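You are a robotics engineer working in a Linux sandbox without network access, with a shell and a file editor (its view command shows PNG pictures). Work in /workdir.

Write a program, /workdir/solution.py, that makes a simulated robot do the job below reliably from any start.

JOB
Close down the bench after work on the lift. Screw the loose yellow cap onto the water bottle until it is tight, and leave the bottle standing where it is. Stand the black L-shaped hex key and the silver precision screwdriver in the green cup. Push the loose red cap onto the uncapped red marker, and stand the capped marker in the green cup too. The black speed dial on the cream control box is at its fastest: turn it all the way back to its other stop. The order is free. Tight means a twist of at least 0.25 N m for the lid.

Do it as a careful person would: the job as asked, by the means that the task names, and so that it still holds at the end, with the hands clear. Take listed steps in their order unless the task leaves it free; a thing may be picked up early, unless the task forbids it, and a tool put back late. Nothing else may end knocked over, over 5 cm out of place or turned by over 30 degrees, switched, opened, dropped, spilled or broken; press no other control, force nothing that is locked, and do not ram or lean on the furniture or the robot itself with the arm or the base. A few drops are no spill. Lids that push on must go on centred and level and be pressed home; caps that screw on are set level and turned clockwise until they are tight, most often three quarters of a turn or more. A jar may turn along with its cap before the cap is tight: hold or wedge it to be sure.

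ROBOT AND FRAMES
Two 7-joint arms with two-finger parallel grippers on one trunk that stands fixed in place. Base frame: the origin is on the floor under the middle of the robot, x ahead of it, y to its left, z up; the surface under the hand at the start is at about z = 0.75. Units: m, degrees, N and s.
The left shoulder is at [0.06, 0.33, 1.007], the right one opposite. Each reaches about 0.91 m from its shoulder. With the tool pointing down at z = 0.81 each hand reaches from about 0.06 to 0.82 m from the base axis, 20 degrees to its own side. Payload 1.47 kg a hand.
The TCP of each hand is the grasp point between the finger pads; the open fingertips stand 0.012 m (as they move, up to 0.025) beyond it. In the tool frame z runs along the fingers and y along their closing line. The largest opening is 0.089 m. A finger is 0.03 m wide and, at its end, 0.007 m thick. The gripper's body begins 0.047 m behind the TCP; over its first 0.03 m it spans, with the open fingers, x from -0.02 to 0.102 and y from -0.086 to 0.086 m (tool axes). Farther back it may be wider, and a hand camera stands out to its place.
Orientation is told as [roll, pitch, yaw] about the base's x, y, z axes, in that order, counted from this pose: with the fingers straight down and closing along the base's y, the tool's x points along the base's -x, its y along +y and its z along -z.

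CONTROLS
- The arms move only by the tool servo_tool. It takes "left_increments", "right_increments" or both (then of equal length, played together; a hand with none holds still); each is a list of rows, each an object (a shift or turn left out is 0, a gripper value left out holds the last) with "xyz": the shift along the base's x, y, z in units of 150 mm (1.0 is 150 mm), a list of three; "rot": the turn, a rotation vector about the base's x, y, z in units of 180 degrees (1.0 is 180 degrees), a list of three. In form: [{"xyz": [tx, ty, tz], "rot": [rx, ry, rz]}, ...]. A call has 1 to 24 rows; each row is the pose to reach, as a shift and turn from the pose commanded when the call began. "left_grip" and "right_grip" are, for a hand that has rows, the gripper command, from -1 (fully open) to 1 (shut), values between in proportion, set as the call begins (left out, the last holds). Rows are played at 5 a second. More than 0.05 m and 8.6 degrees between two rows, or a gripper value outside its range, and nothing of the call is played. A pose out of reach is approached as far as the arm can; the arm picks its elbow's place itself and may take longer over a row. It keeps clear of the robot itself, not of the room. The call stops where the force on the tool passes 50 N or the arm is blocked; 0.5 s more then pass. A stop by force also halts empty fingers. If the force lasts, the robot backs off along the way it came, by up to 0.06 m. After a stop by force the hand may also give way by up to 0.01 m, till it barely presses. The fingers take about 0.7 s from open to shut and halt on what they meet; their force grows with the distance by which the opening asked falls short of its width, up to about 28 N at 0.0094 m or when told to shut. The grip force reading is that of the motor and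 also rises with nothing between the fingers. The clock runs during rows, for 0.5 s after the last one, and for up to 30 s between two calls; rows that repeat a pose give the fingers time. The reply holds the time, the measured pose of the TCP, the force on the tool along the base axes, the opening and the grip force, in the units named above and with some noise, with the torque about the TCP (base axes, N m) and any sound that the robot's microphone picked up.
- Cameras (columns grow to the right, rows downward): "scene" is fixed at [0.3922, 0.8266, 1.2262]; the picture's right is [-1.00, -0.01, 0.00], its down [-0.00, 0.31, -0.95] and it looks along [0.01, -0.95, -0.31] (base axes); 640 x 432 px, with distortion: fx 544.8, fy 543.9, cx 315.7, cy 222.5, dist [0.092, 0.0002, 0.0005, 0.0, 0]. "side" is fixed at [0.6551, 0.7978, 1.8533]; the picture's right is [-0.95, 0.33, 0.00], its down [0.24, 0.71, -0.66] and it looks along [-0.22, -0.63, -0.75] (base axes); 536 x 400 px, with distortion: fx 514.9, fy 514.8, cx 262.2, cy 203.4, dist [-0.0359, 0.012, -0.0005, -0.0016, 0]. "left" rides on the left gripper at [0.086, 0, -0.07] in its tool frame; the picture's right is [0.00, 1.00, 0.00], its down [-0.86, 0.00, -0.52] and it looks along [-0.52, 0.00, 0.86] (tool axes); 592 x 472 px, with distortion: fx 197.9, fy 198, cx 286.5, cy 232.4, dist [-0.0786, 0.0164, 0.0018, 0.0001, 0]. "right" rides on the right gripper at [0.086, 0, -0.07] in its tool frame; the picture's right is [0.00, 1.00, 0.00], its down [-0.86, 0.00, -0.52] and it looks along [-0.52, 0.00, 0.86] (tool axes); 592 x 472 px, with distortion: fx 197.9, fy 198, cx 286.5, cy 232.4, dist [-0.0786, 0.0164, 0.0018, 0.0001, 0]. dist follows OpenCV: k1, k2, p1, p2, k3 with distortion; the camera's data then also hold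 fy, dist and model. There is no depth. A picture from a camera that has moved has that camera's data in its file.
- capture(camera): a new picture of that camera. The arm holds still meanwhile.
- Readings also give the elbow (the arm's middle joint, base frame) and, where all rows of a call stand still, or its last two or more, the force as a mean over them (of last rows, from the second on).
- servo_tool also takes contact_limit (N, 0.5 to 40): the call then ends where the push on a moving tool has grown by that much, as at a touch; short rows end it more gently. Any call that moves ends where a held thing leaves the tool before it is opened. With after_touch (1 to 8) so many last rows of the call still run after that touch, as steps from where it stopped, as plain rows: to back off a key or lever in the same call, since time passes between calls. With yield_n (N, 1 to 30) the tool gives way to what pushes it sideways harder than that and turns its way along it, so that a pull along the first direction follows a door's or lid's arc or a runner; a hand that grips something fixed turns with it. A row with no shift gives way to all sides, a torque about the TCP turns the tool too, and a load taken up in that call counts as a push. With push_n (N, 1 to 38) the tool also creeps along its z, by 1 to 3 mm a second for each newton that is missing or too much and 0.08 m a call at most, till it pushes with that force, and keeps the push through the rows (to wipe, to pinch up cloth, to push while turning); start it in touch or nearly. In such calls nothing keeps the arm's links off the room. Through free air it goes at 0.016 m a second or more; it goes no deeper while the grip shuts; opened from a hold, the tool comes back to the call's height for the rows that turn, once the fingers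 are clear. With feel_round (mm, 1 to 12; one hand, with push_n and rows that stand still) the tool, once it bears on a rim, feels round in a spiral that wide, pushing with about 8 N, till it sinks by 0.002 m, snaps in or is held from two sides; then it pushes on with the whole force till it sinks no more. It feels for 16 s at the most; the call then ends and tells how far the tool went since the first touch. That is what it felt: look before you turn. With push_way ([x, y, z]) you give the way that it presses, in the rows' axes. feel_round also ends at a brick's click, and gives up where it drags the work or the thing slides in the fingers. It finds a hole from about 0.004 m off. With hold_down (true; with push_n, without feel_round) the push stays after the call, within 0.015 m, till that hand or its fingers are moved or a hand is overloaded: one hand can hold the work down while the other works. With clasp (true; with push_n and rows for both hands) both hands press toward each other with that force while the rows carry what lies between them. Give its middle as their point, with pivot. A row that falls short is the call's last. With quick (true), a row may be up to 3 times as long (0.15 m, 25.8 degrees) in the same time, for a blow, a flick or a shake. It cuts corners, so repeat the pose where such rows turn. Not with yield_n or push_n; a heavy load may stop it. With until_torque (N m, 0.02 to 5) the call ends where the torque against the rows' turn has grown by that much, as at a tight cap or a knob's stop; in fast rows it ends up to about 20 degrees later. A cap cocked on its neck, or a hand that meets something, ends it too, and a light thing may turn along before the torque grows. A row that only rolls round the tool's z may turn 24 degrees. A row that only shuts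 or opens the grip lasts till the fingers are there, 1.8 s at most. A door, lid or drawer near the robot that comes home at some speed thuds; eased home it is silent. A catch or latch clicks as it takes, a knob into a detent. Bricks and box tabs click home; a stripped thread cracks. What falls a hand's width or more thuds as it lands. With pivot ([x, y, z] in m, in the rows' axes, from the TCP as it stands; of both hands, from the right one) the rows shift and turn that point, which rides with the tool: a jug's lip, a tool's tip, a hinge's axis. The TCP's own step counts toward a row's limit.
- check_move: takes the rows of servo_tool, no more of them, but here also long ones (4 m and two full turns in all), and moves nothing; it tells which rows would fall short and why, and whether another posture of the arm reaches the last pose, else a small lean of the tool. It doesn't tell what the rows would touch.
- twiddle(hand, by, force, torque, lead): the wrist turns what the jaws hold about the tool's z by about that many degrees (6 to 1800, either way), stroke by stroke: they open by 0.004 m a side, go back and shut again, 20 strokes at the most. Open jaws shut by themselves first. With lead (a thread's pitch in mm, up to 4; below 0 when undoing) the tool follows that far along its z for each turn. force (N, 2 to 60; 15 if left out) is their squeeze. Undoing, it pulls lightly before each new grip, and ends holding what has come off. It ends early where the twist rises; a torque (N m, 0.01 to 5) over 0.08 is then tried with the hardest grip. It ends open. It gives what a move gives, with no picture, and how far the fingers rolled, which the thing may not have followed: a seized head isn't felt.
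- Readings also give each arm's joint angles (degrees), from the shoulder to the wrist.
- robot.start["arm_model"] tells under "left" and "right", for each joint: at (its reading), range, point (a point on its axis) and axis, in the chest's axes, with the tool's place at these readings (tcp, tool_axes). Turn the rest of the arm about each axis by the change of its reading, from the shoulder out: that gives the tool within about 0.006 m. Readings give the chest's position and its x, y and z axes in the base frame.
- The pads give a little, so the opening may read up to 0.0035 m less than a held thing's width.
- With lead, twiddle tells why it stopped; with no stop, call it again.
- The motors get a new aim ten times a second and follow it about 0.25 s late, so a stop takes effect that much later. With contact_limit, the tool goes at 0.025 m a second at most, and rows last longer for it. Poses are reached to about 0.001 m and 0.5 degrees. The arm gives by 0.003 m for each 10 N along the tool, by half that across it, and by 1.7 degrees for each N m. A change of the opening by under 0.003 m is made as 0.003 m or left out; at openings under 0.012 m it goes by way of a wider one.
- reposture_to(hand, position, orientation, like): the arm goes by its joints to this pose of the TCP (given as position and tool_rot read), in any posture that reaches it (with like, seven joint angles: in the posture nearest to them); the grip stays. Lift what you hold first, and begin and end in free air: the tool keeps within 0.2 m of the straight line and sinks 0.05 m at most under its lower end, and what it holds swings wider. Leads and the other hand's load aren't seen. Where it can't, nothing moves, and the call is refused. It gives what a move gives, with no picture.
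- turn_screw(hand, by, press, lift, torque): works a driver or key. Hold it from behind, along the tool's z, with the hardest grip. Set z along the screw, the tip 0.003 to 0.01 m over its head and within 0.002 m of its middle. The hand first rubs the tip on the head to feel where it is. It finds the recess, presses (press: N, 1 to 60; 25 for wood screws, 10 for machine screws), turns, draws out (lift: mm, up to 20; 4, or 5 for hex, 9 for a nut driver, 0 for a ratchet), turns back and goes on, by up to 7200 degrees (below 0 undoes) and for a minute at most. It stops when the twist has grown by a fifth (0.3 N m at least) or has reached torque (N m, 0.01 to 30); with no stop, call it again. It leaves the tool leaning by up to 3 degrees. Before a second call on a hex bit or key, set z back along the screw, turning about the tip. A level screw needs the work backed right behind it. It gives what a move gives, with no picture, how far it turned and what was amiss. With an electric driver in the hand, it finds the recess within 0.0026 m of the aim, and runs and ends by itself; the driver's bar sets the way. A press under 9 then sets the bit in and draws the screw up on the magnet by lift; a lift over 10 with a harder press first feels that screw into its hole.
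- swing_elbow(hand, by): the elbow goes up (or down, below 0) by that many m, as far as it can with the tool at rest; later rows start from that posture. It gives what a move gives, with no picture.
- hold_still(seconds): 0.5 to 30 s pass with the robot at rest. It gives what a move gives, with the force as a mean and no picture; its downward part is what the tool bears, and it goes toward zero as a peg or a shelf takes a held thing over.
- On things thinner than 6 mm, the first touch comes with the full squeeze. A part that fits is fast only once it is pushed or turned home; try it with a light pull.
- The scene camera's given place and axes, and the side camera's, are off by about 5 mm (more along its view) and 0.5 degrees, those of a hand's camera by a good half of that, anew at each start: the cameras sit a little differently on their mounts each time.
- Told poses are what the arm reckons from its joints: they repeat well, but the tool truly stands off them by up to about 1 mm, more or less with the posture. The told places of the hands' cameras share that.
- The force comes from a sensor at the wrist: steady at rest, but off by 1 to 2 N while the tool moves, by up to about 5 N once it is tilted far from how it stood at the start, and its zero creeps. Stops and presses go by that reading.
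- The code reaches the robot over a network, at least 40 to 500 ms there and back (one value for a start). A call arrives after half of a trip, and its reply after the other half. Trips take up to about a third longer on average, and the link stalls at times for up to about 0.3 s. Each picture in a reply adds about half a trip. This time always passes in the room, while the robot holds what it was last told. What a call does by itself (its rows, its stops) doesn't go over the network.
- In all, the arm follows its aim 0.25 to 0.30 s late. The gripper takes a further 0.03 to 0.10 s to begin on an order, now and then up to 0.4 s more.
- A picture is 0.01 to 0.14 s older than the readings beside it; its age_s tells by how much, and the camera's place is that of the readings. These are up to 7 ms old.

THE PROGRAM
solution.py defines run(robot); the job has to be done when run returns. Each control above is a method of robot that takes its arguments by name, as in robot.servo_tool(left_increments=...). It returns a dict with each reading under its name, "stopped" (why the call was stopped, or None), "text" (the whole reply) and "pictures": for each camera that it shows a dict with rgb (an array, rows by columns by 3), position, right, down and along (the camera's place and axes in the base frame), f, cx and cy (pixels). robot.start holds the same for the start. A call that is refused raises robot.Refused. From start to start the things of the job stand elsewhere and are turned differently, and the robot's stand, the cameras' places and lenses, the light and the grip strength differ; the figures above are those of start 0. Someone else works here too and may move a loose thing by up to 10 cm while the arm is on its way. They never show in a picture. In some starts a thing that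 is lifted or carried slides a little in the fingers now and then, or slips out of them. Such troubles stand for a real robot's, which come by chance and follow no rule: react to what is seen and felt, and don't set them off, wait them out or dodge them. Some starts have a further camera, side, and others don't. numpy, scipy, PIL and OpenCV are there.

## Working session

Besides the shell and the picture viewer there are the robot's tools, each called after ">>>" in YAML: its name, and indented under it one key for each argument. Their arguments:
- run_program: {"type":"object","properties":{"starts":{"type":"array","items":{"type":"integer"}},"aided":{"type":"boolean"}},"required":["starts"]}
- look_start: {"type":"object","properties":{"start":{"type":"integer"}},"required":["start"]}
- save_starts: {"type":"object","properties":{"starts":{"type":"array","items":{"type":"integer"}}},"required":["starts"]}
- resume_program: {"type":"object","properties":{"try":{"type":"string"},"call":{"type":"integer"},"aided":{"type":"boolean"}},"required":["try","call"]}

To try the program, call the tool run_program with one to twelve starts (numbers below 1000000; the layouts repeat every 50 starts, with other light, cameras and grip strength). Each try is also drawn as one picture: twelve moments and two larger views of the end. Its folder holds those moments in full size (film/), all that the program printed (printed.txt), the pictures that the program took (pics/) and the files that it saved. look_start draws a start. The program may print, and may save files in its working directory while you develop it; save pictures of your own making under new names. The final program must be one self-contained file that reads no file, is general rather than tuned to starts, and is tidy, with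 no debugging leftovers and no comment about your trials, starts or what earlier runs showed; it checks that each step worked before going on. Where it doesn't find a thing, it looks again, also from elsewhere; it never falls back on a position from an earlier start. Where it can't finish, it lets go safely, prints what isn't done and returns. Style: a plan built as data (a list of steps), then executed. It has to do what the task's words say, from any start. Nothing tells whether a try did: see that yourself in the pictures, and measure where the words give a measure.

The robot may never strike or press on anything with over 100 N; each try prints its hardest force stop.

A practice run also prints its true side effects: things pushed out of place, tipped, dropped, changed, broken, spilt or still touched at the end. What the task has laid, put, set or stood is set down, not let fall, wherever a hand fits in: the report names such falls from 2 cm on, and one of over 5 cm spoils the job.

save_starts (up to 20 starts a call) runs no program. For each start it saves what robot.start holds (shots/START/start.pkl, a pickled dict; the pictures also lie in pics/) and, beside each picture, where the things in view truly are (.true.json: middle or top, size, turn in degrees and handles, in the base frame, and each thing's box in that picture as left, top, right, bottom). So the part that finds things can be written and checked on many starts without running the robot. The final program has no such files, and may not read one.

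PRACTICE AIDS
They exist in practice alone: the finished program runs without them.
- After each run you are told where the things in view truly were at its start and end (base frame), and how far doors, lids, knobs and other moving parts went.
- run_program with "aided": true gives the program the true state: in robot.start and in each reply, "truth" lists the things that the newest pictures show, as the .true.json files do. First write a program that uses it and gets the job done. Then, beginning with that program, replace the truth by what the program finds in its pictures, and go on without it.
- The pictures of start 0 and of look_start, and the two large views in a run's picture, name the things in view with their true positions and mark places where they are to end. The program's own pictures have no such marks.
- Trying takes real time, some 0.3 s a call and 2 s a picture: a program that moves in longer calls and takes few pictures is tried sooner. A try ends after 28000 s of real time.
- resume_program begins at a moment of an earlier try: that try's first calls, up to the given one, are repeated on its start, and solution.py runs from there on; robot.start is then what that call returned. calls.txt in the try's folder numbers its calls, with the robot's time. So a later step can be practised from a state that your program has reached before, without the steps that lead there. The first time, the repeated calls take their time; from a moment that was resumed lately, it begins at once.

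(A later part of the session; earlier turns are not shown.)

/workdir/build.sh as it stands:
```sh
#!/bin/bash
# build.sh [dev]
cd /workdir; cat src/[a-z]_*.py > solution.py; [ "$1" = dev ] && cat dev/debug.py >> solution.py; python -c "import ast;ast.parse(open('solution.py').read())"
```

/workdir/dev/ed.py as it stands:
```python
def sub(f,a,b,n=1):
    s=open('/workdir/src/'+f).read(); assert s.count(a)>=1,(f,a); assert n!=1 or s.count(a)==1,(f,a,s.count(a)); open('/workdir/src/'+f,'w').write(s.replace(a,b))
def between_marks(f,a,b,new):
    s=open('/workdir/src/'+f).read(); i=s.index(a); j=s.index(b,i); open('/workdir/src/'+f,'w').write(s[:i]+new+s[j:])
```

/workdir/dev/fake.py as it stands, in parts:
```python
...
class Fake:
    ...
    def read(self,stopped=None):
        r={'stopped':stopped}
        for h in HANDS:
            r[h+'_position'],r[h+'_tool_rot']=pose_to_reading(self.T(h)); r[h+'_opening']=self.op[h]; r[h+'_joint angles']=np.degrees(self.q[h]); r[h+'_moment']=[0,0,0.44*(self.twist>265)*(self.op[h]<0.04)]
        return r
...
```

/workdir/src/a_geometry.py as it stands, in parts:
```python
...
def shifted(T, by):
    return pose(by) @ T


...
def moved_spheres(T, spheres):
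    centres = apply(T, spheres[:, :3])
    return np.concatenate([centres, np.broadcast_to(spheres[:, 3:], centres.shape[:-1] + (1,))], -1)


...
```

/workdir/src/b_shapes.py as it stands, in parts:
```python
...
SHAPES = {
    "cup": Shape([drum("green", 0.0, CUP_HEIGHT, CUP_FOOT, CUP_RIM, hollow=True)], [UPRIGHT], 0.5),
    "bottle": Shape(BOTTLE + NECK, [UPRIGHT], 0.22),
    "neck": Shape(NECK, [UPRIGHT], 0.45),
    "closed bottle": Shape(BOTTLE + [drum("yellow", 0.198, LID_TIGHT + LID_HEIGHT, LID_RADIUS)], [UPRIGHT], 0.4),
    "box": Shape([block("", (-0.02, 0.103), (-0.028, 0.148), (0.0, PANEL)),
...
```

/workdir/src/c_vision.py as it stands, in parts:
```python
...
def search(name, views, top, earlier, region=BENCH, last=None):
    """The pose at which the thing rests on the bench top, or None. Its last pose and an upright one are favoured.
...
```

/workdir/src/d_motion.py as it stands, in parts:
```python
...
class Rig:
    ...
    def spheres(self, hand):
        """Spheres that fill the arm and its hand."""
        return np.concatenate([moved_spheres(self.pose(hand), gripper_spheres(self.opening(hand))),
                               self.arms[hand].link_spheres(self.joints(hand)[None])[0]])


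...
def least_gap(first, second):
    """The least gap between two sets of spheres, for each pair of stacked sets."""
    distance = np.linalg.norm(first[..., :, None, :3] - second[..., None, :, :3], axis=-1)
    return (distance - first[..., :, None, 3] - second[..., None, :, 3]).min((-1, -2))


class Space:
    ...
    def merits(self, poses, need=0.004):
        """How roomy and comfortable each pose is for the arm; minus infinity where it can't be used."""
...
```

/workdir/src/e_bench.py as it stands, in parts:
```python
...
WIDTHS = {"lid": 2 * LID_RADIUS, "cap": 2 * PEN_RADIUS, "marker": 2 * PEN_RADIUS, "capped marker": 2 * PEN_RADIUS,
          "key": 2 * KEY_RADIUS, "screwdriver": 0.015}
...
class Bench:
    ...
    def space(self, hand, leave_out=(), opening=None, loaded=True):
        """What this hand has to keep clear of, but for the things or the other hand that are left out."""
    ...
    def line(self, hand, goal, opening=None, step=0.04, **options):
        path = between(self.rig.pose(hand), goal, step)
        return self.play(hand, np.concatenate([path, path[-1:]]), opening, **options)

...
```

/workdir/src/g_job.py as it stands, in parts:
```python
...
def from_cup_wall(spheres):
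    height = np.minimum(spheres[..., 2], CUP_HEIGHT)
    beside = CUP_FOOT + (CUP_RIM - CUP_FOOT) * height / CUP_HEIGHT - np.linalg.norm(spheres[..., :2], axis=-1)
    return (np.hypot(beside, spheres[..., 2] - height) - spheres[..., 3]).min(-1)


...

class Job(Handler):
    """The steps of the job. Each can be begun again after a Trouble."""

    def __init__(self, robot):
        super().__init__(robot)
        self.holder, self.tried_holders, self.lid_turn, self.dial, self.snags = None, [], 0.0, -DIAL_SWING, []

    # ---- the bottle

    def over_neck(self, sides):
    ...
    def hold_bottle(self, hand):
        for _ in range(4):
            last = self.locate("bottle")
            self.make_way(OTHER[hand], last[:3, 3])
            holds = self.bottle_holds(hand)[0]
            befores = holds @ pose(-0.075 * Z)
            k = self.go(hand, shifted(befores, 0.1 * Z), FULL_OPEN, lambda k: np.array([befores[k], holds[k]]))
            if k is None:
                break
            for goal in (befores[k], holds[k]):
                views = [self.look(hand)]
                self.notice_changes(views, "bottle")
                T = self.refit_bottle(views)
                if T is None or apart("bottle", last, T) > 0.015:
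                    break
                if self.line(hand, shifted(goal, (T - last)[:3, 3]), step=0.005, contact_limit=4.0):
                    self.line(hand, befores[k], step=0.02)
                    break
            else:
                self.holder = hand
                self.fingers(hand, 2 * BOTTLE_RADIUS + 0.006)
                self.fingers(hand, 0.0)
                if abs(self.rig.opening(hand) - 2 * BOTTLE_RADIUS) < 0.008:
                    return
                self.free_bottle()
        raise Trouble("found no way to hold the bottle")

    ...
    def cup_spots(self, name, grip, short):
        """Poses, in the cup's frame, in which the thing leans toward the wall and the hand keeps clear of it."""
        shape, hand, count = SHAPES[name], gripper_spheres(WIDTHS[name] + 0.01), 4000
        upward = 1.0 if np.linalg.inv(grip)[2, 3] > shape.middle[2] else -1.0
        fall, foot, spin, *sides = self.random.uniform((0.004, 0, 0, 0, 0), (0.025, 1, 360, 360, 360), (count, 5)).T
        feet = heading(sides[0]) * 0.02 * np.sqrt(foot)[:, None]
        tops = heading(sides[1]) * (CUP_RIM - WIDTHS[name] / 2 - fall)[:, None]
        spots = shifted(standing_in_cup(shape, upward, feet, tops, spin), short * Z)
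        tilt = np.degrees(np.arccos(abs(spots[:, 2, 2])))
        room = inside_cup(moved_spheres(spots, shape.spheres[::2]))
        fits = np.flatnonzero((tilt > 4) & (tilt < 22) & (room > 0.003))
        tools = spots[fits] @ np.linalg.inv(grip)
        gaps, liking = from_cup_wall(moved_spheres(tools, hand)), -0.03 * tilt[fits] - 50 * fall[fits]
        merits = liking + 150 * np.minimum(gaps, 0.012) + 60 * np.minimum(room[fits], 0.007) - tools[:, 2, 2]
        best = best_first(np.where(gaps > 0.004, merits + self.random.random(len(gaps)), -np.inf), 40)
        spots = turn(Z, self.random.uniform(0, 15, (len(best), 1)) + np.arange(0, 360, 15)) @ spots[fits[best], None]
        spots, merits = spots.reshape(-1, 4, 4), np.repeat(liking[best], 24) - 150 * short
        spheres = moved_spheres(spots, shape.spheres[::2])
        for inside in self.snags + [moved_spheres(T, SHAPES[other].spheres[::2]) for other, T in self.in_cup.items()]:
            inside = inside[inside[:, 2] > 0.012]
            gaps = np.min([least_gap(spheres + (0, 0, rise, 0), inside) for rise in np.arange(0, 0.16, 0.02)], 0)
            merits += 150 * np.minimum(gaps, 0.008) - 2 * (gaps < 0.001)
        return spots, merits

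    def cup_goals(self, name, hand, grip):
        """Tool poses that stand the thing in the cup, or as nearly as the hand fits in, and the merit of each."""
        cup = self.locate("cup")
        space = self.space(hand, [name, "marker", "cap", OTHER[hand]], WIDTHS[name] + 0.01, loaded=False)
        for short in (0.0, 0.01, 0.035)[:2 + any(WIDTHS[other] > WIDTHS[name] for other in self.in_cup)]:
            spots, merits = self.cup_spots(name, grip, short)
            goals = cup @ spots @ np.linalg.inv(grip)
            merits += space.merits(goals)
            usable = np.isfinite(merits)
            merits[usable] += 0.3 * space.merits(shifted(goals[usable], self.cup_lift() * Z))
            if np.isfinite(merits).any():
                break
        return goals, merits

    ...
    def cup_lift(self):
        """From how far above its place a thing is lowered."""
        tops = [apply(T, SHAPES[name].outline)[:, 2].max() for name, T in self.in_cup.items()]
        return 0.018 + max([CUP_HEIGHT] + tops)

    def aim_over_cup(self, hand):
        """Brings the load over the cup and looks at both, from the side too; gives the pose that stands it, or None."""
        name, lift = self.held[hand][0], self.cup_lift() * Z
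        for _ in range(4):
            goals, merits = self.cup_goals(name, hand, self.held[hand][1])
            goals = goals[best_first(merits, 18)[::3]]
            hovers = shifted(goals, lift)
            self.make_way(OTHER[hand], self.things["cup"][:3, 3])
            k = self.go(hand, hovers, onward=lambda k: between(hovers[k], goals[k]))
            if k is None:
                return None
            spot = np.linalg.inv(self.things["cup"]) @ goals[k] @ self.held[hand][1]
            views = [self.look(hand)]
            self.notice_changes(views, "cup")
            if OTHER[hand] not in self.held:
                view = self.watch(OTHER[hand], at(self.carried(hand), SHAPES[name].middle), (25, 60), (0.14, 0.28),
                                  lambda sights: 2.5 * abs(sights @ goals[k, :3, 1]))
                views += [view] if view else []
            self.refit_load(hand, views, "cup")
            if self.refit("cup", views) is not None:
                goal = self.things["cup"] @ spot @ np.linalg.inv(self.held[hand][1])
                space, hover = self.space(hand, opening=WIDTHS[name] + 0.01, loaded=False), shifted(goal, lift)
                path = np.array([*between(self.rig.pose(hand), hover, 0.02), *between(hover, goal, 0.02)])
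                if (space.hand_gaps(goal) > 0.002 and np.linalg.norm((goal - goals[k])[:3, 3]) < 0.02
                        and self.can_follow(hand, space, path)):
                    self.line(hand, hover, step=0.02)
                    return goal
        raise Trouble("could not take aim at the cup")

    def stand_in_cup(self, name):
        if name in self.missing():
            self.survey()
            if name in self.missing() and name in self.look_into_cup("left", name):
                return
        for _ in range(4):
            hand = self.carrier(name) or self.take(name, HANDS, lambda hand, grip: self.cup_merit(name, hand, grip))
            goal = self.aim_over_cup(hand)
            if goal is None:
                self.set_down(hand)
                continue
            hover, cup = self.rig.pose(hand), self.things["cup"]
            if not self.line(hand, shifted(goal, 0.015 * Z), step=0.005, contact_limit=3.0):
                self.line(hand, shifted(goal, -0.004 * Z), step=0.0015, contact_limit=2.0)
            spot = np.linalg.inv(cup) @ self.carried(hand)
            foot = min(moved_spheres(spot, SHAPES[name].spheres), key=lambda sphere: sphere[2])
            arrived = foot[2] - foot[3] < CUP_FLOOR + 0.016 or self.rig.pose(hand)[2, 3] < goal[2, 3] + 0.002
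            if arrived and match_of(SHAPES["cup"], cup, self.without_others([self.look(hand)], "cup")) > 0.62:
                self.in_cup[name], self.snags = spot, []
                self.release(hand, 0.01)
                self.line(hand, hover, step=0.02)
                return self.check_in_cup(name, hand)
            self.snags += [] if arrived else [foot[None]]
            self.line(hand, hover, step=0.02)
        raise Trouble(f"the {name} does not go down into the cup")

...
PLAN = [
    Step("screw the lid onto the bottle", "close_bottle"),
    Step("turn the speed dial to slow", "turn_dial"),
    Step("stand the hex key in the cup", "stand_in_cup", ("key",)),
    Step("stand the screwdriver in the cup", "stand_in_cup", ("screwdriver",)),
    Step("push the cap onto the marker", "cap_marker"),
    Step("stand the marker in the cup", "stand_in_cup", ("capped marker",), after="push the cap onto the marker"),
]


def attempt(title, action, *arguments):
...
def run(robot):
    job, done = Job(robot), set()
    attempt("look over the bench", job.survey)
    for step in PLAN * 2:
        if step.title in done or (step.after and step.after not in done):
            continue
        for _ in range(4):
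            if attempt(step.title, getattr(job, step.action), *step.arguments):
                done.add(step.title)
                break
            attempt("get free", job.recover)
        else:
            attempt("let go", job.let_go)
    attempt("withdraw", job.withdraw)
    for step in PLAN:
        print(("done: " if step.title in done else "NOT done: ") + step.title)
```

View /workdir/dev/m.png

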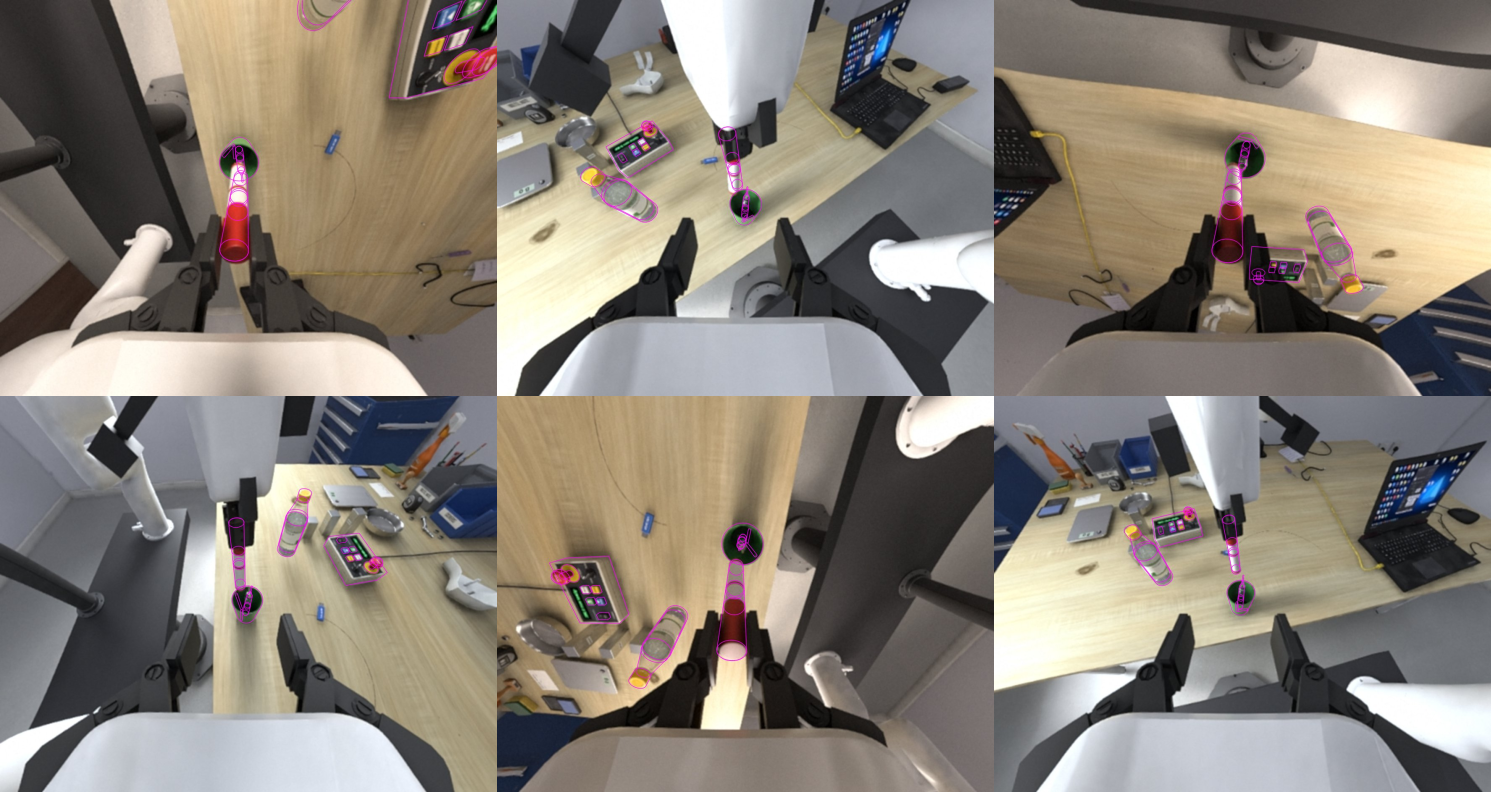

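```bash
cd /workdir; cat > dev/e1.py <<'E'
exec(open('dev/ed.py').read())
f='g_job.py'
sub(f,'''class Job(Handler):
''','''def drawn_out(name, tools, grip, rise):
    """The tool poses with the thing drawn so far up out of the cup: along its axis, if it is round."""
    axes = (tools @ grip)[..., :3, 2]
    return shifted(tools, rise * (axes / axes[..., 2:] if SHAPES[name].round else Z))


class Job(Handler):
''')
sub(f,'''        gaps, liking = from_cup_wall(moved_spheres(tools, hand)), -0.03 * tilt[fits] - 50 * fall[fits]
''','''        gaps, liking = from_cup_wall(moved_spheres(tools, hand)), (np.sqrt(foot) - 0.03 * tilt - 50 * fall)[fits]
''')
sub(f,'''        spheres = moved_spheres(spots, shape.spheres[::2])
        for inside in self.snags + [moved_spheres(T, SHAPES[other].spheres[::2]) for other, T in self.in_cup.items()]:
            inside = inside[inside[:, 2] > 0.012]
            gaps = np.min([least_gap(spheres + (0, 0, rise, 0), inside) for rise in np.arange(0, 0.16, 0.02)], 0)
''','''        way = [moved_spheres(drawn_out(name, spots, np.eye(4), rise), shape.spheres[::2])
               for rise in np.arange(0, 0.16, 0.02)]
        for inside in self.snags + [moved_spheres(T, SHAPES[other].spheres[::2]) for other, T in self.in_cup.items()]:
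            gaps = np.min([least_gap(spheres, inside[inside[:, 2] > 0.012]) for spheres in way], 0)
''')
sub(f,'''space.merits(shifted(goals[usable], self.cup_lift() * Z))''','''space.merits(drawn_out(name, goals[usable], grip, self.cup_lift()))''')
sub(f,'''self.held[hand][0], self.cup_lift() * Z
''','''self.held[hand][0], self.cup_lift()
''')
sub(f,'''            hovers = shifted(goals, lift)
''','''            hovers = drawn_out(name, goals, self.held[hand][1], lift)
''')
sub(f,'''                space, hover = self.space(hand, opening=WIDTHS[name] + 0.01, loaded=False), shifted(goal, lift)
''','''                space = self.space(hand, opening=WIDTHS[name] + 0.01, loaded=False)
                hover = drawn_out(name, goal, self.held[hand][1], lift)
''')
sub(f,'''self.line(hand, shifted(goal, 0.015 * Z), step=0.005, contact_limit=3.0)''','''self.line(hand, drawn_out(name, goal, self.held[hand][1], 0.015), step=0.005, contact_limit=3.0)''')
E
python dev/e1.py; awk 'length>120{print FILENAME": "FNR}' src/*.py; ./build.sh dev; W=170 dev/L 034_start74 "close_bottle" 130 | grep -v "refit\|hollown"; cat dev/debug.py | grep -n "resume" ; cat dev/S
```

```text
 14  28 close_bottle
 14  28  take lid
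 18  53  close_in right lid
 25  62  . r 1 rows {right_grip: 1.0} -> [649.8,-149.6,780.4] op 31.6 F [-0.1,-0.1,0.1] M [0.02,-0.01,0] 
 26  64  hold_bottle left
 32  79  neck at [352,-143,856] err [0.2,0.3,0.5] tilt 0/0
 34  84  neck at [352,-143,856] err [0.2,0.2,0.5] tilt 0/0
 37  91  . l 1 rows {left_grip: 1.0} -> [357.8,-138.4,873.4] op 60.3 F [0.7,0,-0.1] M [-0.02,0.03,-0.04] 
 37  91  seat_lid right
 39  96  . r 21 rows {} -> [405.5,-232.8,1030.1] op 0.0 F [0,-0.6,-0.1] M [0.08,0.01,0.01] ST15 the held thud []
 40  99  TROUBLE the lid slipped from the fingers
 40  99 recover
 43  100  lid on neck None (true [0.36,-0.306,0.756])
 45  104 close_bottle
 45  104  survey
 58  130  take lid
 58  130  find_mouth lid
 63  142  mouth True lid [0,-0,-1] {name: lid,centre: [0.36,-0.306,0.756],size: [0.032,0.032,0.013],yaw: 36,tilt: 180,foot_top_z: [0.75,0.763]}
 69  161  close_in left lid
 76  170  . l 1 rows {left_grip: 1.0} -> [366.6,-301.8,779.9] op 31.2 F [0.3,-0.2,0.3] M [0.04,-0.04,-0.01] 
 77  172  set_down left
 82  186  . l 17 rows {cl: 3.0} -> [523.1,-267,779.4] op 31.2 F [0.6,0.2,0.6] M [0.02,0.04,-0.03] ST16 the force  []
 85  189  find_mouth lid
 96  211  mouth True lid [0.16,0.99,0] {name: lid,centre: [0.522,-0.289,0.766],size: [0.032,0.032,0.013],yaw: -11,tilt: 90,foot_top_z: [0.748,0.784]}
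101  228  close_in left lid
108  238  . l 1 rows {left_grip: 1.0} -> [524.3,-272.9,778.4] op 31.6 F [0.1,-0.1,0.1] M [0.02,0,0] 
109  240  set_down left
111  244  . l 24 rows {} -> [528.4,-263.6,817.9] op 0.0 F [0.5,-0.1,0.2] M [-0.01,0.04,-0.01] ST13 the held  []
112  248  TROUBLE the lid slipped from the fingers
112  248 recover
113  249 close_bottle
113  249  survey
119  260  take lid
119  260  find_mouth lid
125  272  mouth True lid [0,-0,-1] {name: lid,centre: [0.509,-0.307,0.756],size: [0.032,0.032,0.013],yaw: -59,tilt: 180,foot_top_z: [0.75,0.763]}
133  292  close_in left lid
140  302  . l 1 rows {left_grip: 1.0} -> [510.6,-299.8,779.7] op 31.2 F [0.4,-0.1,-0.1] M [0,0.03,-0.02] 
141  303  set_down left
146  316  . l 16 rows {cl: 3.0} -> [513.8,-168.7,779.6] op 31.2 F [0.6,0,0.2] M [-0.03,0.02,-0.01] ST14 the force  []
149  319  find_mouth lid
155  334  mouth True lid [0,-0,-1] {name: lid,centre: [0.515,-0.216,0.756],size: [0.032,0.032,0.013],yaw: 166,tilt: 180,foot_top_z: [0.75,0.763]}
157  338  close_in right lid
164  348  . r 1 rows {right_grip: 1.0} -> [516.9,-225.5,779.9] op 31.6 F [-0.1,-0.3,1] M [-0.07,-0.03,0] 
165  349  . r 5 rows {} -> [516.7,-226.2,849.4] op 0.0 F [-0.1,-0.3,0.7] M [-0.04,-0.02,0] ST5 the held  []
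166  353  TROUBLE the lid slipped from the fingers
166  353 recover
167  354 close_bottle
167  354  survey
174  368  take lid
174  368  find_mouth lid
179  377  mouth True lid [0,-0,-1] {name: lid,centre: [0.516,-0.219,0.756],size: [0.032,0.032,0.013],yaw: 146,tilt: 180,foot_top_z: [0.75,0.763]}
181  381  close_in right lid
188  390  . r 1 rows {right_grip: 1.0} -> [515.3,-209.5,779.7] op 31.2 F [-0.6,-0.3,-0.4] M [-0.03,-0.05,0.08] 
189  392  set_down right
194  406  . r 16 rows {cl: 3.0} -> [606.4,-271.2,778.6] op 31.2 F [0,0.1,0.3] M [-0.06,-0.03,0.03] ST14 the forc  []
197  409  find_mouth lid
207  427  mouth True lid [0.29,-0.96,0] {name: lid,centre: [0.613,-0.292,0.766],size: [0.032,0.032,0.013],yaw: 19,tilt: 90,foot_top_z: [0.744,0.788]}
210  436  close_in right lid
217  445  . r 1 rows {right_grip: 1.0} -> [618.8,-308.6,779] op 31.2 F [0,-0.6,1] M [-0.05,-0.04,-0.02] 
218  447  set_down right
220  453  . r 24 rows {} -> [544.5,-226.7,822.8] op 0.0 F [0.1,-0.3,0.6] M [0,0,0.01] ST20 the held  []
221  457  TROUBLE the lid slipped from the fingers
221  457 recover
222  458 let_go
222  458 turn_dial
227  469  dial True -33.0
231  479  . l 21 rows {until_torque: 0.3} -> [744.8,50.8,831.9] op 9.9 F [1.9,-1.3,-0.2] M [0.02,0.17,-0.16] ST21 the torqu click []
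235  483  dial True 31.0
235  483 stand_in_cup key
235  483  take key
241  505  close_in right key
249  516  . r 8 rows {push_n: 3,push_way: [-0,-0,-1]} -> [410.3,394.8,778.9] op 12.7 F [1.1,0.6,3.5] M [-0.17,0.2,0.02] 
250  517  . r 1 rows {right_grip: 1.0} -> [410.5,394.6,778.7] op 6.0 F [1.8,0.3,3.7] M [-0.18,0.19,0.01] 
251  519  aim_over_cup right
261  535  load key match 0.68 at [533,257,918] err [0.2,-0.6,-0.3] tilt 19/73 grip [55.4,-1.6,74.2] [-0.8,0.02,-0.6]
265  546  . r 14 rows {cl: 2.0} -> [522.7,247.6,852] op 5.6 F [0.1,0.1,1.4] M [-0.08,0,0.02] ST14 the forc  []
268  549  check_in_cup key right
274  565  in cup key sure 0.60 at [531,255,800] err [-1.2,1.8,0.2] tilt 17/73
274  565 stand_in_cup screwdriver
274  565  take screwdriver
277  582  close_in right screwdriver
284  591  . r 1 rows {right_grip: 1.0} -> [312.1,-334,780.1] op 16.0 F [0.4,0.1,1.3] M [-0.15,0.04,0.06] 
285  592  aim_over_cup right
292  607  load screwdriver match 0.55 at [542,254,962] err [0.3,0.9,7.6] tilt 6/84 grip [57.9,-1.2,103.4] [-0.64,0.03,-0.77]
296  616  . r 14 rows {cl: 2.0} -> [527.2,245.5,877.2] op 16.0 F [1.1,0.9,1.1] M [-0.13,0.19,-0.01] ST8 the force  []
299  620  check_in_cup screwdriver right
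305  633  in cup screwdriver sure 0.79 at [533,250,840] err [-0.8,0.6,2.6] tilt 3/90
#!/bin/bash
# dev/S run... : only the noteworthy lines
for r in "$@"; do echo "== $r"; grep -h "TROUBLE\|LEANT\|CRASH\|turned \|sits False\|set_down\|lift_lid\|REFUSED\|None (true\|thud\|END\|lid on neck\|NO ROUTE\|dial \|left the\|slide" runs/$r/log.txt | sed 's/\.0\([],]\)/\1/g; s/, /,/g; s/   */ /g' | cut -c1-${W:-110}; done
```

```bash
cd /workdir; for d in runs/02[5-9]_* runs/03*; do [ -f $d/log.txt ] || continue; python3 - $d <<'E'
import sys,re
L=open(sys.argv[1]+'/log.txt').read().split('\n'); s=''
for l in L:
    m=re.search(r'close_in \w+ (.*)',l)
    if m: cur=m[1]
    if "_grip': 1.0}" in l and 'cur' in dir() and cur: s+=' '+cur[:3]; cur=None
    m=re.search(r'TROUBLE the (\w+).* slipped',l)
    if m: s+='(!'+m[1][:3]+')'
if '!' in s: print(sys.argv[1][5:],s)
E
done; W=150 dev/L 034_start74 "^39[5-9]|^40" 60 | grep -v "refit\|hollown" | head -30
```

```text
026_start6  lid key key scr mar cap(!cap) cap(!cap) cap cap
027_start12  lid key(!key) key scr mar cap
027_start15  lid(!lid) lid key mar cap scr
029_start22  lid(!lid) lid lid lid key(!key) key scr mar cap
029_start24  lid(!lid) key(!key) key mar cap lid lid
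029_start25  lid key(!key) key scr(!scr) scr mar mar cap
029_start26  lid key scr mar(!mar) mar cap
029_start28  lid(!lid) lid key key scr mar cap cap
030_start13  lid key key(!key) key key scr mar cap
030_start15  lid(!lid) lid lid lid key scr mar cap
030_start21  lid(!lid) key scr mar mar cap
030_start24  lid(!lid) lid lid key scr mar cap
031_start50  lid key scr(!scr) scr mar cap(!mar) mar cap
031_start52  lid key scr(!scr) scr mar cap
031_start54  lid(!lid) lid lid lid lid key scr mar cap
032_start54  lid key(!key) key scr mar cap
032_start62  lid(!lid) lid lid key(!key) key scr mar cap
033_start64  lid key scr(!scr) scr(!scr) scr mar cap
034_start68  lid key scr(!scr) scr mar(!mar) mar cap
034_start71  lid(!lid) lid key scr(!scr) scr mar mar cap(!mar) mar
034_start73  lid key key scr(!scr) scr mar cap
034_start74  lid(!lid) lid lid(!lid) lid lid(!lid) lid lid(!lid) key scr mar(!mar) mar cap lid lid lid
399  819  mouth True lid [0,-0,-1] {name: lid,centre: [0.549,-0.138,0.756],size: [0.032,0.032,0.013],yaw: 7,tilt: 180,foot_top_z: [0.75,0.763]}
401  823  close_in right lid
408  832  . r 1 rows {right_grip: 1.0} -> [544.6,-129,780] op 31.2 F [-0.3,0.1,-0.2] M [-0.03,-0.04,0.05] 
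409  834  set_down right
413  843  . r 16 rows {cl: 3.0} -> [583.6,-329.7,779.4] op 30.8 F [0.5,0.3,1.8] M [-0.16,0.11,0.06] ST14 the forc  []
416  846  find_mouth lid
426  864  mouth True lid [0.38,0.92,0] {name: lid,centre: [0.59,-0.307,0.766],size: [0.032,0.032,0.013],yaw: -27,tilt: 90,foot_top_z: [0.75,0.782]}
429  874  close_in right lid
436  884  . r 1 rows {right_grip: 1.0} -> [597.8,-291.2,778] op 31.6 F [-1.8,-0.9,-1.2] M [-0.05,-0.09,0.15] 
437  886  set_down right
442  899  . r 16 rows {cl: 3.0} -> [482.7,-307.8,778.8] op 31.6 F [-0.8,0.3,0.3] M [-0.03,-0.07,0.05] ST14 the forc  []
445  902  find_mouth lid
449  910  mouth True lid [0,0,1] {name: lid,centre: [0.487,-0.32,0.756],size: [0.032,0.032,0.013],yaw: -162,tilt: 0,foot_top_z: [0.75,0.763]}
454  922  close_in left lid
461  931  . l 1 rows {left_grip: 1.0} -> [487.5,-325.3,784.1] op 31.2 F [0.3,-0.4,-0.1] M [0.03,0.03,-0.01] 
462  933  hold_bottle right
468  947  neck at [353,-144,856] err [0.7,-1.5,0.5] tilt 0/0
470  952  neck at [353,-145,856] err [0.5,-1.8,0.5] tilt 0/0
473  960  . r 1 rows {right_grip: 1.0} -> [357.1,-150.1,871.3] op 60.3 F [-1.1,-1.7,0.8] M [-0.04,-0.07,-0.24] 
473  960  seat_lid left
477  966  neck at [352,-144,856] err [-0.2,-0.6,-0.5] tilt 0/0
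477  966  load lid match 0.76 at [353,-145,984] err [-0.7,-0.7,-0.8] tilt 1/0 grip [-17.6,0.2,30.7] [0.37,0,-0.93]
480  968  load lid match 0.73 at [352,-144,973] err [-0.7,-0.9,0.1] tilt 3/0 grip [-17.6,0,30] [0.41,0.02,-0.91]
482  973  . l 13 rows {cl: 3.0} -> [347.8,-143.3,991.5] op 31.2 F [0.3,-0.7,0.6] M [0.06,0,-0.02] ST11 the force  []
482  973  sits True [-0.3,-0.2,206.9] tilt 0.4
484  973  load lid match 0.83 at [352,-143,962] err [0.2,-0.2,-2.4] tilt 1/4 grip [-18.8,0.9,31.4] [0.42,0.01,-0.91]
484  973  sits True [0.5,0.5,205.1] tilt 0.9
488  976  lid on neck at [351,-143,963] err [-1,-0,-0.2] tilt 1/0
488  976  sits True [-0.9,0.5,206.3] tilt 0.8
488  976  grip_lid left
```

```bash
cd /workdir; python - <<'E'
exec(open('dev/ed.py').read())
sub('g_job.py','''    for step in PLAN * 2:
''','''    for step in PLAN * PASSES:
''')
sub('g_job.py','''        for _ in range(4):
            if attempt(step.title''','''        for _ in range(ATTEMPTS):
            if attempt(step.title''')
sub('g_job.py','''after="push the cap onto the marker"),
]
''','''after="push the cap onto the marker"),
]
PASSES, ATTEMPTS = 3, 4     # through the plan, and at each step that is not done in a pass
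''')
E
./build.sh dev; cat dev/fake.py | head -20; timeout 550 python dev/fake.py "[3,22]" 2>&1 | tail -12 | cut -c1-200
```

```text
"""Kinematic stand-in for the robot, with true poses in place of pictures: tests the planning only."""
import sys,pickle,json,glob,time,traceback
exec(''.join(open(f).read() for f in sorted(glob.glob('src/[a-z]_*.py'))))
S0=pickle.load(open('shots/0/start.pkl','rb'))
def truth_of(i):
    th={}
    for f in glob.glob(f'shots/{i}/pics/*.true.json'):
        for t in json.load(open(f))['things']: th[t['name']]=t
    return th
def lay(n,c,y,rest=0):
    c=np.array([c[0],c[1],0.]); R=SHAPES[n].rests[rest]
    if n=='key':
        T=shifted(turn(Z,y+180)@R,c+0.045*heading(y)-0.0155*heading(y+90))
        return T if rest or T[:3,0]@heading(y+90)>0 else lay(n,c,y,1)
    if n=='marker': return shifted(turn(Z,y+90)@R,c-0.059*heading(y+90))
    if n=='screwdriver': return shifted(turn(Z,y)@R,c-0.0865*heading(y))
    if n=='box': return shifted(turn(Z,6.)@R,c+(0,0.0027,0))
    return shifted(R,c)
def layout(i):
    rng=np.random.default_rng(i)
Traceback (most recent call last):
  File "/workdir/dev/fake.py", line 98, in <module>
    with contextlib.redirect_stdout(out): run(robot)
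                                          ~~~^^^^^^^
  File "<string>", line 2304, in run
  File "<string>", line 2288, in attempt
  File "<string>", line 1930, in close_bottle
  File "<string>", line 1900, in screw_lid
  File "<string>", line 1821, in seat_lid
  File "<string>", line 1804, in sink_lid
  File "<string>", line 1794, in look_at_lid
AttributeError: 'V' object has no attribute 'unglared'
```

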